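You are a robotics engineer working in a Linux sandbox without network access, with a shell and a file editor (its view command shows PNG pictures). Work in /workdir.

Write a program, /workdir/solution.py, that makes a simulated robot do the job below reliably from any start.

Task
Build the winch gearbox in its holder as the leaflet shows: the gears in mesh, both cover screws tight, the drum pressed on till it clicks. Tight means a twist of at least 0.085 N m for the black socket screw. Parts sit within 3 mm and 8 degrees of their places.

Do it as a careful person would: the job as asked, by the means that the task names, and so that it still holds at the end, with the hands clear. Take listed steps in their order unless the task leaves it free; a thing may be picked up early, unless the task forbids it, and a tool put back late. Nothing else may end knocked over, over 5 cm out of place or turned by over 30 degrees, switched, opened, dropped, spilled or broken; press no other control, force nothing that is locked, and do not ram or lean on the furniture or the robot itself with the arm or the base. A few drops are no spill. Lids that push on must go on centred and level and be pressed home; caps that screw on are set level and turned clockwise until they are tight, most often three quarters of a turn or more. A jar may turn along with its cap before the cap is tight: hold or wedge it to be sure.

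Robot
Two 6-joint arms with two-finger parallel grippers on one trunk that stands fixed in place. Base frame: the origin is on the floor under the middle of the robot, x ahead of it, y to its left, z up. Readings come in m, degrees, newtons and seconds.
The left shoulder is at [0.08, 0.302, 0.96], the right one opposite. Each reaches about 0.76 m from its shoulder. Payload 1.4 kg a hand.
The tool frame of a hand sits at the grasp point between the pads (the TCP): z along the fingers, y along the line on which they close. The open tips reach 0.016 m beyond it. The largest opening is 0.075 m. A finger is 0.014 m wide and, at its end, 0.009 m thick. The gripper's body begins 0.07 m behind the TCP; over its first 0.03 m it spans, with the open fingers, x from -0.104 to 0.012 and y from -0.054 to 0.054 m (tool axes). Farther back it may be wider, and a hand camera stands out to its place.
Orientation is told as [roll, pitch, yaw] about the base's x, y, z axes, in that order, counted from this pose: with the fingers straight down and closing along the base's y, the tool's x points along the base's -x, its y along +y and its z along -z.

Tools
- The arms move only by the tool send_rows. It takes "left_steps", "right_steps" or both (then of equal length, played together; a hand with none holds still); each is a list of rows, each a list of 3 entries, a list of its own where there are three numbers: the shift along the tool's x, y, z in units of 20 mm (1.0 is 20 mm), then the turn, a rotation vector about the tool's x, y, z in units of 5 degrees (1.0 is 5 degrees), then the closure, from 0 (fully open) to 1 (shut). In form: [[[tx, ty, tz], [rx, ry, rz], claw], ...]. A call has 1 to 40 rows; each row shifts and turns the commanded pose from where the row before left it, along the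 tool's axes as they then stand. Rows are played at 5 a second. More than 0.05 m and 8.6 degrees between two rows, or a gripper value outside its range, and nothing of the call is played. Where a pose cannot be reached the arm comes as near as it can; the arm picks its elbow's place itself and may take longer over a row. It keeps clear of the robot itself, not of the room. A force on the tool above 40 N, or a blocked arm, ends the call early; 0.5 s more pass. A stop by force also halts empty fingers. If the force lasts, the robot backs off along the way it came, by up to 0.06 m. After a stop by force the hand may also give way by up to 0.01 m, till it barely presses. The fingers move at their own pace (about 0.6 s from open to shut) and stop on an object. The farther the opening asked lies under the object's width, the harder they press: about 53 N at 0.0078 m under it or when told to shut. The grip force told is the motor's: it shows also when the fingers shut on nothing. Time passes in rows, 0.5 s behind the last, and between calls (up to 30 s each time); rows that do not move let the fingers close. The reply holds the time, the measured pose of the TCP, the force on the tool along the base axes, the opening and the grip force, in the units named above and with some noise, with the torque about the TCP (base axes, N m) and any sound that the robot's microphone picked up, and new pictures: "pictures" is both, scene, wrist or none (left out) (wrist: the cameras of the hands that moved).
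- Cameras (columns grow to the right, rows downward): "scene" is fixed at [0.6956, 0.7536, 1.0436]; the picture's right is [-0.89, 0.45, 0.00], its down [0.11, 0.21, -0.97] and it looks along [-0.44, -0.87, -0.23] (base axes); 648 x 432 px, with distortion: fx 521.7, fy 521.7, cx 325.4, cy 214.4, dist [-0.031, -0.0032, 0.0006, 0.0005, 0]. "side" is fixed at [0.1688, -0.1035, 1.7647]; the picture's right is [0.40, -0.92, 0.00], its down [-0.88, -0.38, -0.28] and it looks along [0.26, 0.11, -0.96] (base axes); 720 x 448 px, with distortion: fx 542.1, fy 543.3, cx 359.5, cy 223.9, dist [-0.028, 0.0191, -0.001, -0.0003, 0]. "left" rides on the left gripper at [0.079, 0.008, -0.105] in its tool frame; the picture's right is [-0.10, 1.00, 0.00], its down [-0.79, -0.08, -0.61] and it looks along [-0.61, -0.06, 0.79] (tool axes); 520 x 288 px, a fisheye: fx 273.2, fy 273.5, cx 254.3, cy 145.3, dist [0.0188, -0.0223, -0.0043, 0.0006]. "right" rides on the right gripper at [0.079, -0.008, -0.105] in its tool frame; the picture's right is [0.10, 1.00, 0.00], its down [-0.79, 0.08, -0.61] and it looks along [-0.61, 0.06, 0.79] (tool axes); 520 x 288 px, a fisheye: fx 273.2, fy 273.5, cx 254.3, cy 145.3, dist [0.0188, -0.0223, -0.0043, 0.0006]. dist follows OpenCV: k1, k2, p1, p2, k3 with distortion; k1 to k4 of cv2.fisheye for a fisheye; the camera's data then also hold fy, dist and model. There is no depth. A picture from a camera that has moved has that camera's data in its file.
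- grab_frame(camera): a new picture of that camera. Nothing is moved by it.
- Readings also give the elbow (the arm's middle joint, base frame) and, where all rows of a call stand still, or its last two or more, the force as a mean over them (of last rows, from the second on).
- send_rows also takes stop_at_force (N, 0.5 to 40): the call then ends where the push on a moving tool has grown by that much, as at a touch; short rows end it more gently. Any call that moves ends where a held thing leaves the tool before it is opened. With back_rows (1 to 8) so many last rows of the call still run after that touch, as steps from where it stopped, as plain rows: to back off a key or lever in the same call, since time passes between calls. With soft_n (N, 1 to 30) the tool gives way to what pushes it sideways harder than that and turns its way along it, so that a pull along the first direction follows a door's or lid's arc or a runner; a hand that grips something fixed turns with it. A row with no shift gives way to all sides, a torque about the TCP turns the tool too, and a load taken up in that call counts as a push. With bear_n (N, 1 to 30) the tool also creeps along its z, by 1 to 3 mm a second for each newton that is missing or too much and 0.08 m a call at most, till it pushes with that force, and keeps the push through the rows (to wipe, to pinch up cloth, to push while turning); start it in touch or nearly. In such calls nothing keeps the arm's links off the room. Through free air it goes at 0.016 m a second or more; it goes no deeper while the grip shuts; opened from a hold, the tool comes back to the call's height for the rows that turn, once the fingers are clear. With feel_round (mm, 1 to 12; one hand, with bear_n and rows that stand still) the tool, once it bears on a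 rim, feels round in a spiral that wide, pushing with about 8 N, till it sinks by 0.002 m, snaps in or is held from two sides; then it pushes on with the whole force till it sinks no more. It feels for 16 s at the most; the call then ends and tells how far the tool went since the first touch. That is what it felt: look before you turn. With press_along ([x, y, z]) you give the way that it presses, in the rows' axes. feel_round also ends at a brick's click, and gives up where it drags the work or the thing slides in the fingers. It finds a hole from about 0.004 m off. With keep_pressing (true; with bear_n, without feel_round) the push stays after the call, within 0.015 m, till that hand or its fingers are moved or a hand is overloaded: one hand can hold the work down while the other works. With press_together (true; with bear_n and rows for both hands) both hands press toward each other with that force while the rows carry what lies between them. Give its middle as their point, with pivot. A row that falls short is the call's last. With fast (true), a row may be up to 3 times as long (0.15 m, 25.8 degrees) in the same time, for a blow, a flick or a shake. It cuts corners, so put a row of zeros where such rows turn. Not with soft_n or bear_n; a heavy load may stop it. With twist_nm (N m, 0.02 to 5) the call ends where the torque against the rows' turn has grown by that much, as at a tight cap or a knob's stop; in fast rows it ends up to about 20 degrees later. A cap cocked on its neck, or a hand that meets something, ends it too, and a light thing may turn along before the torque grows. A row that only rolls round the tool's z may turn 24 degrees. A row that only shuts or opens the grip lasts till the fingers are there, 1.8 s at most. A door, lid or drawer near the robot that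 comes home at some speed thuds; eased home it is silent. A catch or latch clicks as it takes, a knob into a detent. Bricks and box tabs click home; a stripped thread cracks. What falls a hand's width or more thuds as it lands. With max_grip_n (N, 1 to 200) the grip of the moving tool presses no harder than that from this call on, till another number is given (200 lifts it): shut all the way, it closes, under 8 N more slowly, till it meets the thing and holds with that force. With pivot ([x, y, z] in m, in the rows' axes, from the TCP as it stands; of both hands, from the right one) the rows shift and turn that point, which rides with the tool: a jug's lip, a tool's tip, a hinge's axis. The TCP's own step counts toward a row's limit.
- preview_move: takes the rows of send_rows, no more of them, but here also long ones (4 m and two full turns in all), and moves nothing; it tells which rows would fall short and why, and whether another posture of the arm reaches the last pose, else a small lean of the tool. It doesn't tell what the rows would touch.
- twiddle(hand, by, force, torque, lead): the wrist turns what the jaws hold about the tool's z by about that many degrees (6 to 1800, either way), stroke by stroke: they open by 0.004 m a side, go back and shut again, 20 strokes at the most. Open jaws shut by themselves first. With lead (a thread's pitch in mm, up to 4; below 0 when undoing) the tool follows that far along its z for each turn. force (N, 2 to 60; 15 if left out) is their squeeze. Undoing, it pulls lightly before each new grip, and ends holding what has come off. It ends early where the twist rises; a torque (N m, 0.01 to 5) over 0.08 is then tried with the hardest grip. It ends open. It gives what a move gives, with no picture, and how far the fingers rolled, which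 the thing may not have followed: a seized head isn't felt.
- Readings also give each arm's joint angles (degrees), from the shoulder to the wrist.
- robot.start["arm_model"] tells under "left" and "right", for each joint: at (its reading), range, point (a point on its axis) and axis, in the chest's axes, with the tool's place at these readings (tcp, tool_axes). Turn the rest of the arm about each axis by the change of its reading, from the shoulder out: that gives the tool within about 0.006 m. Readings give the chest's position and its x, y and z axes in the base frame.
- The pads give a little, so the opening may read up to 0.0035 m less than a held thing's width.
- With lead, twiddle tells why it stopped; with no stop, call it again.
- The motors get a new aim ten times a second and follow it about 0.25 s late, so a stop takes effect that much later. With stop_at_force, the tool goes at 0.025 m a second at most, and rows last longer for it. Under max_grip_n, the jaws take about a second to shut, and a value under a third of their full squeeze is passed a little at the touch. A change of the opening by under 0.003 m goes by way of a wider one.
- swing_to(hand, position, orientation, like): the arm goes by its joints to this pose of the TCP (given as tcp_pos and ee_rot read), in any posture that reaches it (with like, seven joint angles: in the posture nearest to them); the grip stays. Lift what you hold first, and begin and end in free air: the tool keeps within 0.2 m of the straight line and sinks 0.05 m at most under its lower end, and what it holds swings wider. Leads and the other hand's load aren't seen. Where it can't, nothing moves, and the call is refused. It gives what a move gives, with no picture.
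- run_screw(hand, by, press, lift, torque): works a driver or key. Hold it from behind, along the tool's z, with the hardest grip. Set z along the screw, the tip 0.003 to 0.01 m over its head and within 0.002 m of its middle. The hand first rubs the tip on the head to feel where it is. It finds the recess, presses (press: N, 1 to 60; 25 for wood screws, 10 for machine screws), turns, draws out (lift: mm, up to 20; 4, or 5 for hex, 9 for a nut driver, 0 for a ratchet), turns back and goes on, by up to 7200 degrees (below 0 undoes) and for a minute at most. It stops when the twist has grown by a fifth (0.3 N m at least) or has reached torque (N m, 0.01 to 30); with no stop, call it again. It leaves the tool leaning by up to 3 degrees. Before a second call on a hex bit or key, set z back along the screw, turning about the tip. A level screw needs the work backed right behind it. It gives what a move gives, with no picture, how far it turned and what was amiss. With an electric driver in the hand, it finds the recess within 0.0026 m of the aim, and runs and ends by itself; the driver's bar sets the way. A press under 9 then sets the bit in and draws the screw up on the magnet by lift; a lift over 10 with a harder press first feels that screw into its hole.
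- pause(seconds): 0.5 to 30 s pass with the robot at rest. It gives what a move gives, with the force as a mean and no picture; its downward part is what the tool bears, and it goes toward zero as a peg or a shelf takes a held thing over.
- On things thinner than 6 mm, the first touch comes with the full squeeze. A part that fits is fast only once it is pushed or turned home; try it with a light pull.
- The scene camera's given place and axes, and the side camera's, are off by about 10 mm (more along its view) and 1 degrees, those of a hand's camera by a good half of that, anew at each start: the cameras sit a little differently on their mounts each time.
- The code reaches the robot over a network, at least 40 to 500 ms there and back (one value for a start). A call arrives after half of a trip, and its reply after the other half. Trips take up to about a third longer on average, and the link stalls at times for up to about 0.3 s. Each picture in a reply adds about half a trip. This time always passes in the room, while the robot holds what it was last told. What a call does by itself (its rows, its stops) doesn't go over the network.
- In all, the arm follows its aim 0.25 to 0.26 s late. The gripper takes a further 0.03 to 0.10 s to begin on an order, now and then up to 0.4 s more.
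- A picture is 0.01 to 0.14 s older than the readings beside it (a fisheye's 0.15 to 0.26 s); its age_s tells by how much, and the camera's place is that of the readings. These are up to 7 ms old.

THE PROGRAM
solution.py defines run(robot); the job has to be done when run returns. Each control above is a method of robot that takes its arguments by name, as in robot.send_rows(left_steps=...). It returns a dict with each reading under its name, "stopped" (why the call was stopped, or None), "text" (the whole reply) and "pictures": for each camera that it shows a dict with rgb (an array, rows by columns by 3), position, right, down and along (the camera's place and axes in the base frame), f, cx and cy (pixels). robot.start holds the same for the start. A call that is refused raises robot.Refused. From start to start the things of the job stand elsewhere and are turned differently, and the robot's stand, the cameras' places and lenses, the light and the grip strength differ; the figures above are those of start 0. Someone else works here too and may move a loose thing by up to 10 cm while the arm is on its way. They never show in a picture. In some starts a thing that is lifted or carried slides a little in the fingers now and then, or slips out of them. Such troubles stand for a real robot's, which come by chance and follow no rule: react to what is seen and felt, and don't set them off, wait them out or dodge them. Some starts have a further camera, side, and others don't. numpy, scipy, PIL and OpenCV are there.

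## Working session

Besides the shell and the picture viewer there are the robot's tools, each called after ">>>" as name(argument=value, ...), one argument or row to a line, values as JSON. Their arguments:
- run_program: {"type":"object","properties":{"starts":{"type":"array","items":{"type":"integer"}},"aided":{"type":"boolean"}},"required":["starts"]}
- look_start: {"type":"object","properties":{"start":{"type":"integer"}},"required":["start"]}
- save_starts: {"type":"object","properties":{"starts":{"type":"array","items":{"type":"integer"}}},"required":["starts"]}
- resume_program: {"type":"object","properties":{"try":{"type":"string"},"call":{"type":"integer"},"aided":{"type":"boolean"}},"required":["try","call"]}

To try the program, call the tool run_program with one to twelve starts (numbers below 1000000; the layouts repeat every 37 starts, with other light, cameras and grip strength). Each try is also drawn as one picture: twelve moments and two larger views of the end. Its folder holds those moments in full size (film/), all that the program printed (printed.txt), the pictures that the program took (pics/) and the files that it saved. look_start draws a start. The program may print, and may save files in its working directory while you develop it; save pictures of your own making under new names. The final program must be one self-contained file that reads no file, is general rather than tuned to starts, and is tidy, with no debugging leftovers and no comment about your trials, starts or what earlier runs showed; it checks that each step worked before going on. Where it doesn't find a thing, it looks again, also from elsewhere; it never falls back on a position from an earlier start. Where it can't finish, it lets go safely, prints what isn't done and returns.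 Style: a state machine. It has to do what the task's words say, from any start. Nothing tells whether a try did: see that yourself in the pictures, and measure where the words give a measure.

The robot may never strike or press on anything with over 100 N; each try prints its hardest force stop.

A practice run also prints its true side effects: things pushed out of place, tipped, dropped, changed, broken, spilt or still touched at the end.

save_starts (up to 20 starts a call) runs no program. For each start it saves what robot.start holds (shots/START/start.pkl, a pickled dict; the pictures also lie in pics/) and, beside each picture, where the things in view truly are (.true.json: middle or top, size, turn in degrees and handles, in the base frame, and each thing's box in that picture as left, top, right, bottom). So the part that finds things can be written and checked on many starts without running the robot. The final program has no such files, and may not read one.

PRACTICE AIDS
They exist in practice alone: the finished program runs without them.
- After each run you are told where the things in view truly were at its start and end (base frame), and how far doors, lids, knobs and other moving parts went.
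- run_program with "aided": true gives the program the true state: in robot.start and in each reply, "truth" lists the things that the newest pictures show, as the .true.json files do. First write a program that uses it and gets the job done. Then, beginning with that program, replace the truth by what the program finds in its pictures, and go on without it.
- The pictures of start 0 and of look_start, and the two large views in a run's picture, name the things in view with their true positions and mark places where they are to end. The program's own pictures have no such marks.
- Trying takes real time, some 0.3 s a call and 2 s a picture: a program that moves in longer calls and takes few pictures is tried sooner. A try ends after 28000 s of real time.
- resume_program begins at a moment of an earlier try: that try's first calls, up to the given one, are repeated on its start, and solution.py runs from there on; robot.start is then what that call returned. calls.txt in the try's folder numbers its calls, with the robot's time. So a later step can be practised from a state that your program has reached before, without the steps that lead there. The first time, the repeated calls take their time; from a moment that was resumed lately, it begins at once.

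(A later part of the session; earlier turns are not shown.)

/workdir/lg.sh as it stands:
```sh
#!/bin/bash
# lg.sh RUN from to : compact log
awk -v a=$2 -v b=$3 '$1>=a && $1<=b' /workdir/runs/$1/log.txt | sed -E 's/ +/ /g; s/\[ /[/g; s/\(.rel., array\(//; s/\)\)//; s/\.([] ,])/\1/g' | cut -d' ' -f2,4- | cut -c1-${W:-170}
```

```bash
cd /workdir && W=200 ./lg.sh 031_start2 182 470 | grep -v "travel move\|see_case\|set_opening\|== grip\|== approach\|descend move" | cut -c1-190 | head -230
```

```text
183 see_thing [325.8 167.3 740 ] d [0 0 0 -0.1 -0.1 -0 ] share 0.71 ([0.336, 0.177, 0.744], 0, 119.0)
185 see_thing [326.2 167.5 740 ] d [0 0 0 -0.7 -1.7 0 ] share 0.55 ([0.336, 0.177, 0.744], 0, 119.0)
187 == carry spacer
190 carry move 5 [0.4, -0.3, 69.5] F [3 -2 1] w 9.20 
190 == thread spacer
191 hop move 3 [0.8, -0.6, 72.5] F [3 -5 1] w 9.20 
192 thread sink touch 39 [-0.7, 1.3, 57.6] F [0 0 -0] w 9.20 STOP 
193 thread sink touch 29 [-0.3, 0.5, 54.7] F [2 -2 0] w 9.20 STOP 
194 thread sink touch 27 [0.6, 0.1, 54.4] F [-3 2 -0] w 9.20 STOP 
194 == seat spacer
195 hop move 3 [0.5, -0.1, 58.8] F [3 -4 -1] w 8.90 
196 seat sink touch 30 [-0.9, 0.4, 47.1] F [-2 4 -1] w 8.90 STOP 
197 seat sink touch 22 [-0.6, 0.5, 42.6] F [3 -4 0] w 8.90 STOP 
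198 seat sink touch 19 [-1.8, 1.1, 34.6] F [2 -3 0] w 8.90 STOP 
199 seat sink touch 13 [-2.3, 0.8, 32.7] F [2 -3 -0] w 8.90 STOP 
200 seat sink touch 12 [-1.5, 0.3, 27.8] F [2 -3 -2] w 8.90 STOP 
201 hop move 3 [-0 , -0.8, 31.8] F [5 -5 -2] w 8.90 
202 seat sink touch 12 [0.2, -1.7, 22.2] F [-1 2 1] w 8.90 STOP 
203 == inspect spacer
204 rise shift 8 [320 -83.7 807.7] F [-2 2 -2] w 17.90 
205 inspect [319.9 -83.4 762.3] d [1.1 -0.2 0 0.2 -0.9 0.8] share 0.60 ([0.33, -0.074, 0.766], 0, 142.0)
205 == choose orange gear
205 plan orange gear [241.6 -270.6 740 ] right (48, 0, 0) 32.00 goal [319.7 -52.4 761.5] -36 step 9.79
208 see_thing [240.7 -269.8 740 ] d [0 0 0 -0.6 1.9 0 ] share 0.35 ([0.251, -0.262, 0.749], 0, 27.0)
210 see_thing [240.9 -271.9 740 ] d [0 0 0 -0.4 -0.5 0 ] share 0.28 ([0.251, -0.262, 0.749], 0, 27.0)
212 == carry orange gear
215 carry move 11 [-1.4, -0.2, 55.2] F [-1 0 1] w 16.30 
215 == thread orange gear
216 hop move 3 [0.1, 0.1, 57.4] F [-2 -2 -0] w 16.30 
217 thread sink touch 29 [0.7, 0.9, 21.6] F [2 2 1] w 16.30 STOP 
217 == seat orange gear
218 == inspect orange gear
219 rise shift 8 [320.9 -52.5 816.4] F [2 1 -2] w 25.30 
220 inspect [319.3 -52.4 762.4] d [-1.1 0.8 0 -0.4 0 0.9] share 0.30 ([0.33, -0.042, 0.771], 0, -57.0)
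220 == choose pinion
220 plan pinion [277.2 127.8 740 ] right (12, 0, 0) 25.00 goal [319.7 -22.5 761.5] 84 step 8.14
222 see_thing [275.9 128.7 740 ] d [0 0 0 -1.1 -0.5 -0 ] share 0.45 ([0.286, 0.139, 0.749], 0, -178.0)
224 see_thing [275.9 128.6 740 ] d [0 0 0 -1 -0.9 -0 ] share 0.49 ([0.286, 0.139, 0.749], 0, -178.0)
226 == carry pinion
229 carry move 5 [0 , 0.2, 56.3] F [1 1 1] w 9.00 
229 == thread pinion
230 hop move 3 [0.3, 0.6, 58 ] F [1 2 0] w 9.00 
231 thread sink touch 29 [-0.6, 0.1, 29.1] F [0 1 2] w 9.00 STOP 
232 thread sink touch 10 [-0.6, 0.3, 29 ] F [2 2 2] w 9.00 STOP 
232 == seat pinion
233 hop move 4 [-0.1, 1.3, 31.9] F [3 2 -1] w 9.00 
234 seat sink touch 12 [0.1, 0.2, 29.4] F [-1 -0 2] w 9.00 STOP 
235 hop move 5 [0.5, 0.4, 33.6] F [-2 -1 -1] w 9.00 
236 seat sink touch 13 [-0.1, 0.8, 21.8] F [-2 -3 0] w 9.00 STOP 
237 == inspect pinion
238 rise shift 8 [321.1 -20.4 819 ] F [3 3 -3] w 18.30 
239 inspect [319.5 -22.6 761.2] d [-0.3 0.6 -0 -0.1 -0.2 -0.3] share 0.38 ([0.33, -0.013, 0.771], 0, -116.0)
239 == choose blue gear
239 plan blue gear [239.1 -161.3 740 ] right (60, 0, 0) 62.00 goal [319.9 -81.9 770.5] 72 step 10.24
241 see_thing [238.3 -162.1 740 ] d [0 0 0 -0.6 -0.6 0 ] share 0.29 ([0.249, -0.152, 0.744], 0, 162.0)
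243 see_thing [238.5 -161.9 740 ] d [0 0 0 -0.4 -0.3 -0 ] share 0.31 ([0.249, -0.152, 0.744], 0, 162.0)
245 == carry blue gear
248 carry move 12 [0.6, 0.9, 71.2] F [0 -1 2] w 46.10 
248 == thread blue gear
249 hop move 3 [-0.1, -0.8, 73.2] F [3 2 -2] w 46.10 
250 thread sink touch 33 [0.2, -0.4, 30.3] F [-2 -1 1] w 46.10 STOP 
250 == seat blue gear
251 == inspect blue gear
252 rise shift 8 [320 -81.6 815.1] F [-1 0 -2] w 55.30 
253 inspect [319.6 -82 770.6] d [0.1 0.3 0 -0 -0 0.1] share 0.32 ([0.33, -0.072, 0.775], 0, 174.0)
253 == choose cover
253 plan cover [398.6 -237.9 750 ] right (90, 0, 0) 68.00 goal [319.6 -60 782 ] 90 step 9.90
255 see_thing [398.6 -237.9 750 ] d [0 -0 0.1 0 0.1 -0 ] share 0.66 ([0.408, -0.228, 0.753], 0, -83.0)
257 see_thing [398.6 -237.8 750 ] d [0 -0 -0.1 0 0 -0 ] share 0.73 ([0.408, -0.228, 0.753], 0, -83.0)
260 see_held [399 -238 750] d [0.2 0.1 -0.1 -0.2 0.7 -0 ] share 0.68 ([0.409, -0.228, 0.753], 0, -83.0)
260 == carry cover
263 STOP stopped in row 5 (right hand): the held thing left the tool; the commanded pose is now the measured one
263 !! TROUBLE the part has slipped out of the fingers
263 == recover cover
264 == feel cover
265 rise shift 1 [319.5 -59.2 830.6] F [-1 -1 -1] w 68.00 
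266 feel move 8 [319.8 -58.6 832.6] F [-0 -0 2] w 8.20 
267 feel touch 24 [320.3 -59.6 804.7] F [-1 0 2] w 8.10 STOP 
268 rise shift 2 [320.6 -59.8 807.7] F [-0 1 -3] w 8.20 
268 == inspect cover
269 rise shift 8 [319.9 -59.8 838.2] F [1 -1 -2] w 8.20 
270 inspect [319.3 -60.5 781.1] d [0.1 0.1 -0.2 -0.3 -0.5 -0.9] share 0.69 ([0.329, -0.051, 0.785], 0, -90.0)
270 == choose screw
270 plan screw [323.5 86.5 740 ] left (-36, 0, 0) 24.00 goal [319.6 -2 782 ] -48 step 10.29
273 see_thing [323.1 86.2 740 ] d [0 0 0 -0.2 -0 -0 ] share 0.60 ([0.333, 0.096, 0.748], 0, 176.0)
275 see_thing [323.3 86.2 740 ] d [0 0 0 0 -0.4 -0 ] share 0.60 ([0.333, 0.096, 0.748], 0, 176.0)
277 == carry screw
280 carry move 6 [-0.3, 0.4, 52.6] F [0 -0 2] w 8.20 
280 == thread screw
281 hop move 3 [0.2, 0.1, 55.6] F [-1 1 -1] w 8.20 
282 thread sink touch 14 [0.9, 0.6, 41.3] F [-0 1 1] w 8.20 STOP 
282 == seat screw
283 == inspect screw
284 rise shift 8 [320.6 -1.8 835.2] F [-0 -1 -3] w 16.80 
285 inspect [319.6 -2.1 781.3] d [-0.4 0.5 0 -0.3 -0.1 -0.7] share 0.80 ([0.33, 0.008, 0.789], 0, 164.0)
285 == tighten screw
285 turning right 88.90 -31.10
288 tighten [319.5 -2 781 ] d [-0.3 -0.1 0 -0 -0.1 -0 ] share 0.81 ([0.33, 0.008, 0.789], 0, 164.0)
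292 back roll 3 [320.3 -1.3 805 ] F [3 5 2] w 17.10 
293 tighten back 1 [320.1 -1.4 804.8] F [4 3 2] w 16.90 
295 STOP stopped in row 10 (right hand): the torque grew by the amount asked; the commanded pose is now the measured one
295 tighten roll 10 [318.9 -0.6 805 ] F [-2 -3 0] w 8.80 STOP 
296 STROKE 0 before ([0.01, -0.06, -0.02], 13.2, np.float64(83.4 after ([0.04, -0.01, -0.06], 12.7, np.float64(-24.3)) ([0.33, 0.008, 0.79], 0, 58.0) pic yaw -24.30 [-1.2 1 23.5]
298 back roll 6 [322.3 1.1 804.9] F [3 5 4] w 16.90 
299 tighten back 2 [320.2 -0 806.4] F [-0 -1 1] w 16.90 
301 tighten roll 27 [320.7 -0.8 806.4] F [-2 -3 -0] w 8.20 
302 FINAL 0.1 before ([0.07, -0.1, 0.02], 55.6, np.float64(84.3 after ([0.06, 0.03, 0.05], 55.9, np.float64(45.3)) ([0.329, 0.008, 0.789], 0, 19.0) pic yaw 45.30 [0.2 0.9 24.7]
302 : 0.0082 | right_gripper_force: 55.9 | right_joint angles: [49.6, 47.3, 0.0, 77.3, 53.9, 91.4, 6.5] | right_elbow: [0.1987, -0.1352, 1.1393] | right joints allow a turn about the tool's 
304 back roll 2 [319.8 -2.3 805.4] F [3 4 -0] w 17.20 
305 tighten back 1 [319.5 -2.3 805.5] F [3 4 -1] w 17.30 
307 tighten roll 27 [318.7 -1.8 805.3] F [1 0 0] w 8.70 
308 FINAL 0.15 before ([0.1, -0.04, -0.04], 55.9, np.float64(84.4 after ([0.08, 0.03, 0.06], 55.6, np.float64(45.4)) ([0.329, 0.008, 0.789], 0, -21.0) pic yaw 45.40 [-1.8 -1.2 23.6]
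308 : 0.0087 | right_gripper_force: 55.6 | right_joint angles: [49.6, 47.3, 0.0, 77.4, 54.2, 91.2, 6.4] | right_elbow: [0.1993, -0.1372, 1.1383] | right joints allow a turn about the tool's 
310 back roll 2 [319 -1.6 805.9] F [3 3 -1] w 16.80 
311 tighten back 1 [318.9 -1.5 805.9] F [3 4 -1] w 16.80 
313 tighten roll 27 [318.8 -2 804.7] F [-3 -5 0] w 8.40 
314 FINAL 0.2 before ([-0.05, 0.06, -0.02], 55.8, np.float64(84.5 after ([0.1, 0.0, 0.06], 56.1, np.float64(45.5)) ([0.33, 0.008, 0.789], 0, -58.0) pic yaw 45.50 [-1 -0.7 24.1]
314 : 0.0084 | right_gripper_force: 56.1 | right_joint angles: [49.7, 47.5, 0.0, 77.1, 54.5, 91.3, 6.3] | right_elbow: [0.1992, -0.1346, 1.1395] | right joints allow a turn about the tool's 
316 rise shift 7 [319.1 -1.6 828.9] F [-0 0 -2] w 17.40 
317 tighten [319.8 -1.6 780.8] d [-0.7 0.5 0 0.2 0.2 2.8] share 0.69 ([0.33, 0.008, 0.789], 0, -58.0)
317 == choose screw
317 plan screw [211.6 -84.3 740 ] right (60, 0, 0) 24.00 goal [320 -117.9 782 ] 36 step 9.78
319 see_thing [211.2 -84.7 740 ] d [0 0 0 0.1 -0.2 -0 ] share 0.67 ([0.221, -0.075, 0.748], 0, -142.0)
321 see_thing [211.2 -84.8 740 ] d [0 0 0 0.1 -0.5 -0 ] share 0.82 ([0.221, -0.075, 0.748], 0, -142.0)
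323 == carry screw
326 carry move 6 [0.4, -0.6, 53.7] F [-0 -1 1] w 8.00 
326 == thread screw
327 hop move 3 [-0.3, 0 , 54.9] F [1 -1 -2] w 8.00 
328 thread sink touch 13 [-0 , -0.5, 42.1] F [-1 -1 0] w 8.00 STOP 
328 == seat screw
329 == inspect screw
330 rise shift 8 [320.4 -116.8 836.1] F [0 -2 -2] w 17.10 
331 inspect [319.9 -117.8 780.9] d [0 -0.5 0 -0.3 -0.4 -1.1] share 0.79 ([0.33, -0.108, 0.789], 0, -168.0)
331 == tighten screw
331 turning right 95.07 -24.93
333 tighten [319.7 -117.9 781 ] d [0.1 0.1 0 -0 0.1 -0 ] share 0.76 ([0.33, -0.108, 0.789], 0, -168.0)
337 back roll 3 [320 -121.9 804.6] F [4 0 3] w 16.90 
338 tighten back 1 [319.9 -122 804.5] F [2 1 4] w 16.90 
340 tighten roll 10 [316.4 -117.1 804.7] F [3 3 -0] w 8.90 
341 STROKE 0 before ([-0.08, 0.01, -0.03], 11.7, np.float64(89.6 after ([0.02, -0.03, 0.02], 11.6, np.float64(-19.3)) ([0.331, -0.108, 0.789], 0, 84.0) pic yaw -19.30 [-4.8 1.6 23.2]
343 back roll 6 [319.5 -122.5 804.8] F [2 2 0] w 16.90 
344 tighten back 1 [319.4 -122.5 804.8] F [2 0 1] w 16.90 
346 tighten roll 10 [316 -116.2 804.4] F [2 1 0] w 9.30 
347 STROKE 1 before ([-0.02, 0.07, -0.01], 9.0, np.float64(89.6 after ([0.06, 0.0, 0.09], 9.2, np.float64(-19.4)) ([0.331, -0.108, 0.789], 0, -25.0) pic yaw -19.40 [-4 1.5 23 ]
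349 back roll 6 [320.7 -117.5 802.8] F [3 2 -1] w 17.10 
350 tighten back 1 [320.2 -117.2 802.3] F [2 2 -1] w 17.10 
352 tighten roll 10 [318.8 -117 804.1] F [4 2 0] w 9.50 
353 STROKE 2 before ([0.03, -0.04, 0.02], 13.6, np.float64(89.8 after ([0.04, 0.01, 0.05], 13.2, np.float64(-19.6)) ([0.329, -0.108, 0.79], 1, -132.0) pic yaw -19.70 [-0.8 0.8 22.3]
355 back roll 6 [319.5 -117.4 802.2] F [0 1 -0] w 17.30 
356 tighten back 1 [319.6 -117.4 802.2] F [1 1 -1] w 17.30 
358 tighten roll 10 [319.5 -116.9 803.3] F [5 2 -0] w 8.80 
359 STROKE 3 before ([0.06, -0.01, 0.02], 11.4, np.float64(89.7 after ([0.0, 0.03, 0.01], 11.4, np.float64(-19.8)) ([0.329, -0.108, 0.789], 0, 120.0) pic yaw -19.80 [-0.8 0.5 22.1]
361 back roll 6 [319.4 -117.7 802.9] F [2 2 -2] w 17.10 
362 tighten back 1 [319.5 -117.7 802.9] F [2 1 -2] w 17.10 
364 tighten roll 10 [320 -117.6 803.6] F [3 1 0] w 8.90 
365 STROKE 4 before ([-0.03, -0.04, -0.02], 12.7, np.float64(89.7 after ([0.0, -0.06, 0.05], 12.8, np.float64(-19.4)) ([0.33, -0.108, 0.789], 0, 11.0) pic yaw -19.40 [-0.6 0.9 22.2]
367 back roll 6 [320.1 -117.3 802.5] F [2 3 -2] w 16.60 
368 tighten back 1 [320 -117.4 802.4] F [3 2 -1] w 16.60 
370 tighten roll 10 [319.6 -117.2 802.7] F [3 2 -0] w 8.60 
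371 STROKE 5 before ([0.01, 0.0, -0.01], 38.1, np.float64(89.7 after ([-0.04, 0.06, 0.04], 37.8, np.float64(-19.5)) ([0.329, -0.108, 0.788], 0, -98.0) pic yaw -19.50 [-1.1 0.4 21.7]
373 back roll 6 [320.1 -118.3 803 ] F [2 1 -0] w 17.50 
374 tighten back 1 [319.9 -117.9 802.8] F [1 1 -1] w 17.50 
376 tighten roll 10 [319.4 -116.8 803.4] F [3 2 1] w 9.20 
377 STROKE 6 before ([-0.01, 0.01, 0.02], 12.1, np.float64(89.7 after ([-0.02, 0.0, 0.02], 12.5, np.float64(-19.6)) ([0.329, -0.108, 0.787], 0, 152.0) pic yaw -19.60 [-0.8 0.6 21.8]
379 back roll 6 [319.6 -117.1 802.7] F [3 3 -1] w 17.20 
380 tighten back 1 [319.4 -117.3 802.6] F [3 2 -1] w 17.20 
382 tighten roll 10 [320.3 -117.1 803.1] F [4 2 0] w 9.10 
383 STROKE 7 before ([-0.01, -0.01, 0.01], 15.1, np.float64(89.7 after ([0.02, 0.03, 0.03], 15.4, np.float64(-19.5)) ([0.33, -0.108, 0.787], 0, 44.0) pic yaw -19.60 [-0.7 0.9 21.6]
385 back roll 6 [319 -116.9 802.4] F [1 2 -1] w 17.40 
386 tighten back 1 [319.4 -116.6 802.7] F [-1 -1 -0] w 17.40 
388 tighten roll 10 [320.2 -117.2 803.7] F [4 2 -0] w 9.10 
389 STROKE 8 before ([0.0, -0.01, -0.01], 13.7, np.float64(89.6 after ([-0.06, 0.02, 0.03], 13.2, np.float64(-19.7)) ([0.329, -0.107, 0.788], 1, -63.0) pic yaw -19.70 [-0.2 0.6 22.1]
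391 back roll 6 [319.6 -118 802.8] F [2 2 -2] w 16.90 
392 tighten back 1 [319.6 -118 802.9] F [2 2 -1] w 16.90 
394 tighten roll 10 [319.2 -116.8 802.7] F [4 3 -2] w 9.10 
395 STROKE 9 before ([0.03, -0.01, 0.02], 12.1, np.float64(89.6 after ([0.04, 0.0, 0.06], 12.6, np.float64(-19.7)) ([0.33, -0.108, 0.787], 0, -172.0) pic yaw -19.70 [-1.3 1.1 21.6]
397 back roll 6 [319.2 -117.6 802.8] F [0 1 -1] w 16.90 
398 tighten back 1 [318.9 -117.1 803.1] F [2 2 -2] w 16.90 
400 tighten roll 10 [319.6 -117.7 803.6] F [3 3 0] w 8.50 
401 STROKE 10 before ([0.03, -0.07, 0.01], 15.0, np.float64(89.7 after ([-0.08, 0.02, 0.06], 15.1, np.float64(-19.7)) ([0.329, -0.108, 0.787], 1, 79.0) pic yaw -19.70 [-1.2 0.7 22 ]
403 back roll 6 [319.8 -117.3 802.9] F [2 3 -2] w 16.60 
404 tighten back 1 [319.7 -117.5 802.8] F [2 2 -1] w 16.60 
406 STOP stopped in row 5 (right hand): the torque grew by the amount asked; the commanded pose is now the measured one
406 tighten roll 10 [320.3 -116.6 803.3] F [0 0 -0] w 8.90 STOP 
407 STROKE 11 before ([0.01, -0.01, -0.02], 18.6, np.float64(89.8 after ([0.01, -0.02, -0.05], 19.0, np.float64(43.0)) ([0.331, -0.108, 0.788], 1, 36.0) pic yaw 43.00 [0.6 0 22.1]
409 back roll 3 [320.2 -117.6 802.2] F [3 2 -2] w 17.00 
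410 tighten back 1 [320.1 -117.5 804.5] F [-1 -1 -2] w 17.00 
412 STOP stopped in row 15 (right hand): the torque grew by the amount asked; the commanded pose is now the measured one
412 tighten roll 27 [320.7 -117.7 805.1] F [0 0 0] w 8.20 STOP 
413 FINAL 0.12 before ([-0.02, 0.01, 0.02], 56.0, np.float64(90.0 after ([-0.03, 0.0, 0.01], 56.3, np.float64(70.4)) ([0.33, -0.107, 0.787], 1, 32.0) pic yaw 70.40 [0.2 0 23.8]
413 .1803, -0.1995, 1.1863] | right joints allow a turn about the tool's z of: [150.0, -90.0] | chest position: [0.0, -0.0001, 0.96] | chest axes: [[1.0, 0.0, 0.0], [0.0, 1.0, 0.0], [0.0, 0.
415 back roll 1 [320 -117.6 804.7] F [4 2 -1] w 17.30 
416 tighten back 1 [320.3 -117.2 804.8] F [-1 -2 -0] w 17.30 
418 tighten roll 27 [320.7 -117.9 805.3] F [-3 -1 -0] w 8.30 
419 FINAL 0.25 before ([0.01, 0.0, -0.03], 56.2, np.float64(89.8 after ([0.02, -0.03, 0.22], 56.1, np.float64(51.9)) ([0.33, -0.107, 0.787], 0, 28.0) pic yaw 51.90 [-0.2 0.4 24.2]
419 .0083 | right_gripper_force: 56.1 | right_joint angles: [38.4, 32.0, 0.0, 104.7, 42.5, 91.4, -11.2] | right_elbow: [0.1871, -0.2009, 1.1842] | right joints allow a turn about the tool's 
421 back roll 2 [319.2 -117.9 804.7] F [3 2 -2] w 17.20 
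422 tighten back 1 [318.9 -118.2 803.7] F [3 2 -1] w 17.20 
424 tighten roll 27 [319.9 -117 805.1] F [1 2 0] w 8.20 
425 FINAL 0.4 before ([-0.02, 0.01, 0.0], 55.7, np.float64(90.0 after ([-0.04, 0.0, 0.21], 55.7, np.float64(51.9)) ([0.33, -0.107, 0.788], 1, 28.0) pic yaw 51.90 [-0.6 0.3 23.5]
425 .0082 | right_gripper_force: 55.7 | right_joint angles: [38.4, 31.8, 0.0, 105.2, 42.0, 91.4, -11.2] | right_elbow: [0.1859, -0.2028, 1.1834] | right joints allow a turn about the tool's 
427 back roll 2 [318.8 -116.3 804.6] F [3 3 -1] w 17.10 
428 tighten back 1 [318.6 -116.4 804.5] F [2 2 -1] w 17.10 
430 tighten roll 27 [320.1 -116.9 805 ] F [2 2 0] w 8.20 
431 FINAL 0.7 before ([-0.02, 0.08, -0.04], 56.6, np.float64(90.0 after ([-0.04, 0.02, 0.19], 56.4, np.float64(51.8)) ([0.33, -0.107, 0.787], 1, 28.0) pic yaw 51.80 [-0.3 0.5 23.8]
431 0.0082 | right_gripper_force: 56.4 | right_joint angles: [38.5, 31.8, 0.0, 105.1, 42.1, 91.6, -11.0] | right_elbow: [0.1828, -0.198, 1.1852] | right joints allow a turn about the tool's 
433 rise shift 7 [319.1 -117.8 829.4] F [-1 1 -2] w 17.50 
434 tighten [319.8 -117.8 778 ] d [-0.5 -0.4 -0 0 0.1 0 ] share 0.56 ([0.33, -0.108, 0.786], 0, 28.0)
434 == choose drum
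434 plan drum [524.8 -223.7 740 ] right (-48, 0, 0) 44.00 goal [319.8 -81.9 788 ] 48 step 10.16
436 see_thing [524.3 -224 740 ] d [0 0 0 0 -0.3 -0 ] share 0.75 ([0.534, -0.214, 0.751], 0, 121.0)
438 see_thing [524.4 -223.9 740 ] d [0 0 0 0.1 -0.3 -0 ] share 0.59 ([0.534, -0.214, 0.751], 0, 121.0)
440 == carry drum
443 carry move 11 [1.3, -1.5, 71.4] F [-0 1 1] w 28.10 
443 == thread drum
444 hop move 2 [1.1, 0.7, 72.2] F [-2 -1 -0] w 28.10 
445 thread sink touch 21 [0.8, 0.1, 45 ] F [0 -1 2] w 28.10 STOP 
446 thread shift 5 [0.9, -0.1, 44.7] F [1 2 5] w 28.10 
447 thread shift 5 [0.6, -0.6, 44.1] F [-0 -0 8] w 28.10 
448 thread shift 5 [0.5, -0.8, 43.8] F [-1 0 9] w 28.10 
449 thread shift 5 [0.6, -1.4, 42.9] F [1 1 14] w 28.10 
450 thread shift 5 [-0.3, -1 , 42.7] F [2 2 18] w 28.10 
451 thread shift 5 [-0.5, -1.4, 42 ] F [1 0 21] w 28.10 
452 thread shift 5 [-1 , -1.8, 41.5] F [-0 -1 23] w 28.10 
453 thread shift 5 [-1.4, -4.3, 39.7] F [-0 -0 24] w 28.10 
454 thread shift 5 [-2.6, -4.9, 38.9] F [0 -0 26] w 28.10 
455 thread shift 5 [-4.1, -5.6, 38 ] F [0 -0 29] w 28.10 
456 thread shift 5 [-4.7, -6.8, 36.3] F [2 1 30] w 28.10 
457 thread shift 5 [-5.1, -7.6, 35.3] F [2 1 31] w 28.10 
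458 thread shift 5 [-5.5, -8 , 34.1] F [1 1 34] w 28.10 
```

```bash
cd /workdir
W=200 ./lg.sh 031_start7 1 2000 | grep -n "== thread\|TROUBLE\|FEEL\|thread sink touch" | cut -c1-110 | head -70; ls runs/031_start2/pics | head -80 | tr '\n' ' '
```

```text
36:44 == thread bush
38:46 thread sink touch 14 [0.6, 0.9, 15.1] F [-0 -1 1] w 15.30 STOP 
62:61 == thread bush
64:63 thread sink touch 16 [-0.4, -0.6, 14.8] F [2 3 2] w 15.40 STOP 
68:67 thread sink touch 13 [0.8, 0.9, 14.6] F [-0 -0 2] w 15.40 STOP 
91:81 == thread bush
93:83 thread sink touch 16 [-0.5, -0.3, 12.9] F [1 1 2] w 15.30 STOP 
94:84 thread sink touch 8 [-0.1, -0.6, 12.9] F [1 -0 3] w 15.30 STOP 
114:97 == thread short shaft
116:99 thread sink touch 18 [0.5, -1 , 7.7] F [0 1 2] w 4.20 STOP 
136:112 == thread short shaft
138:114 thread sink touch 18 [-0.2, -0.1, 22.3] F [0 0 0] w 4.50 STOP 
140:115 FEEL 17 None
142:117 thread sink touch 14 [3.1, 2 , 8 ] F [-1 -0 2] w 4.50 STOP 
161:129 == thread long shaft
163:131 thread sink touch 19 [-1.1, 1.1, 22.4] F [-3 4 1] w 4.10 STOP 
165:132 FEEL 18 None
167:134 thread sink touch 14 [3.8, 2.2, 22.1] F [-3 4 2] w 4.10 STOP 
169:135 FEEL 18 None
171:137 thread sink touch 14 [8.2, 3.9, 22.4] F [0 0 2] w 4.10 STOP 
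173:138 FEEL 18 None
175:140 thread sink touch 14 [7.6, 4.9, 16.3] F [1 -1 3] w 4.00 STOP 
176:141 thread sink touch 10 [7.5, 4.8, 16.3] F [1 0 2] w 4.00 STOP 
190:152 !! TROUBLE the long shaft is not at its place
197:159 !! TROUBLE not found by search
215:169 == thread spacer
217:171 thread sink touch 38 [0.5, -0.1, 21.6] F [-0 0 2] w 8.90 STOP 
230:177 !! TROUBLE the orange gear is not where it was
236:179 !! TROUBLE stopped in row 8 (right hand): the arm was blocked (arm near the robot's body); the command
242:181 !! TROUBLE stopped in row 5 (right hand): the arm was blocked (arm near the robot's body); the command
261:193 == thread pinion
263:195 thread sink touch 28 [-0.6, -1.8, 50.7] F [1 3 1] w 9.40 STOP stops so far: 2
265:197 thread sink touch 28 [-0.5, -2.7, 50.5] F [1 0 2] w 9.40 STOP stops so far: 2
267:199 thread sink touch 28 [1.3, 0.7, 22.3] F [0 0 1] w 9.40 STOP stops so far: 2
288:211 == thread blue gear
290:213 thread sink touch 35 [-0.4, -0.7, 31.8] F [0 -0 2] w 46.10 STOP stops so far: 2
312:226 == thread cover
314:228 thread sink touch 25 [1.6, 2.3, 48.4] F [-2 -3 2] w 53.00 STOP stops so far: 2
315:229 thread sink touch 9 [1.8, 2.8, 48.2] F [-1 -2 3] w 53.00 STOP stops so far: 2
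339:244 == thread screw
341:246 thread sink touch 13 [0.6, 1 , 41.4] F [0 -2 2] w 8.20 STOP stops so far: 2
469:355 == thread screw
471:357 thread sink touch 11 [-0.5, 0.9, 48.6] F [-0 0 1] w 8.30 STOP stops so far: 2
473:358 FEEL 18 None
475:360 thread sink touch 9 [4.6, 1.3, 48.7] F [-2 4 0] w 8.30 STOP stops so far: 2
477:361 FEEL 18 None
479:363 thread sink touch 9 [7 , 2.1, 48.5] F [-1 2 1] w 8.30 STOP stops so far: 2
481:364 FEEL 18 None
483:366 thread sink touch 9 [7.4, 2.9, 48.7] F [1 -2 2] w 8.30 STOP stops so far: 2
485:367 FEEL 18 None
487:369 thread sink touch 9 [6.5, 2.9, 49.2] F [-3 6 1] w 8.30 STOP stops so far: 2
489:370 FEEL 18 None
491:372 thread sink touch 9 [7.6, 3.6, 48.8] F [5 -5 4] w 8.20 STOP stops so far: 2
493:373 FEEL 18 None
495:375 thread sink touch 9 [7.5, 4.2, 48.5] F [-1 2 1] w 8.20 STOP stops so far: 2
497:376 FEEL 17 None
499:378 thread sink touch 9 [7.4, 2.2, 48.5] F [0 1 1] w 8.20 STOP stops so far: 2
501:379 FEEL 18 None
503:381 thread sink touch 9 [6.7, 3 , 48.5] F [1 0 2] w 8.20 STOP stops so far: 2
505:382 FEEL 17 None
507:384 thread sink touch 9 [6 , 3.4, 48.4] F [-2 3 -0] w 8.20 STOP stops so far: 2
509:385 FEEL 18 None
511:387 thread sink touch 9 [7.5, 3.5, 48.4] F [-2 3 1] w 8.20 STOP stops so far: 2
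513:388 FEEL 18 None
515:390 thread sink touch 9 [7.5, 1.9, 48.9] F [4 -6 3] w 8.20 STOP stops so far: 2
517:391 FEEL 17 None
519:393 thread sink touch 9 [7.1, 3.7, 48.5] F [0 -0 1] w 8.20 STOP stops so far: 2
521:394 FEEL 17 None
523:396 thread sink touch 9 [7.2, 3.7, 48.5] F [0 -1 1] w 8.20 STOP stops so far: 2
525:397 FEEL 17 None
000_left.json 000_left.png 000_right.json 000_right.png 000_scene.json 000_scene.png 000_side.json 000_side.png 090_left.json 090_left.png 093_left.json 093_left.png 096_left.json 096_left.png 098_left.json 098_left.png 101_left.json 101_left.png 103_left.json 103_left.png 106_left.json 106_left.png 109_left.json 109_left.png 111_left.json 111_left.png 116_right.json 116_right.png 118_right.json 118_right.png 121_right.json 121_right.png 123_right.json 123_right.png 126_right.json 126_right.png 128_right.json 128_right.png 131_right.json 131_right.png 135_left.json 135_left.png 137_left.json 137_left.png 142_left.json 142_left.png 152_left.json 152_left.png 156_right.json 156_right.png 158_right.json 158_right.png 163_right.json 163_right.png 170_right.json 170_right.png 174_left.json 174_left.png 177_left.json 177_left.png 181_left.json 181_left.png 188_left.json 188_left.png 191_left.json 191_left.png 193_left.json 193_left.png 198_left.json 198_left.png 204_left.json 204_left.png 207_left.json 207_left.png 209_left.json 209_left.png 213_left.json 213_left.png 252_left.json 252_left.png 
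```

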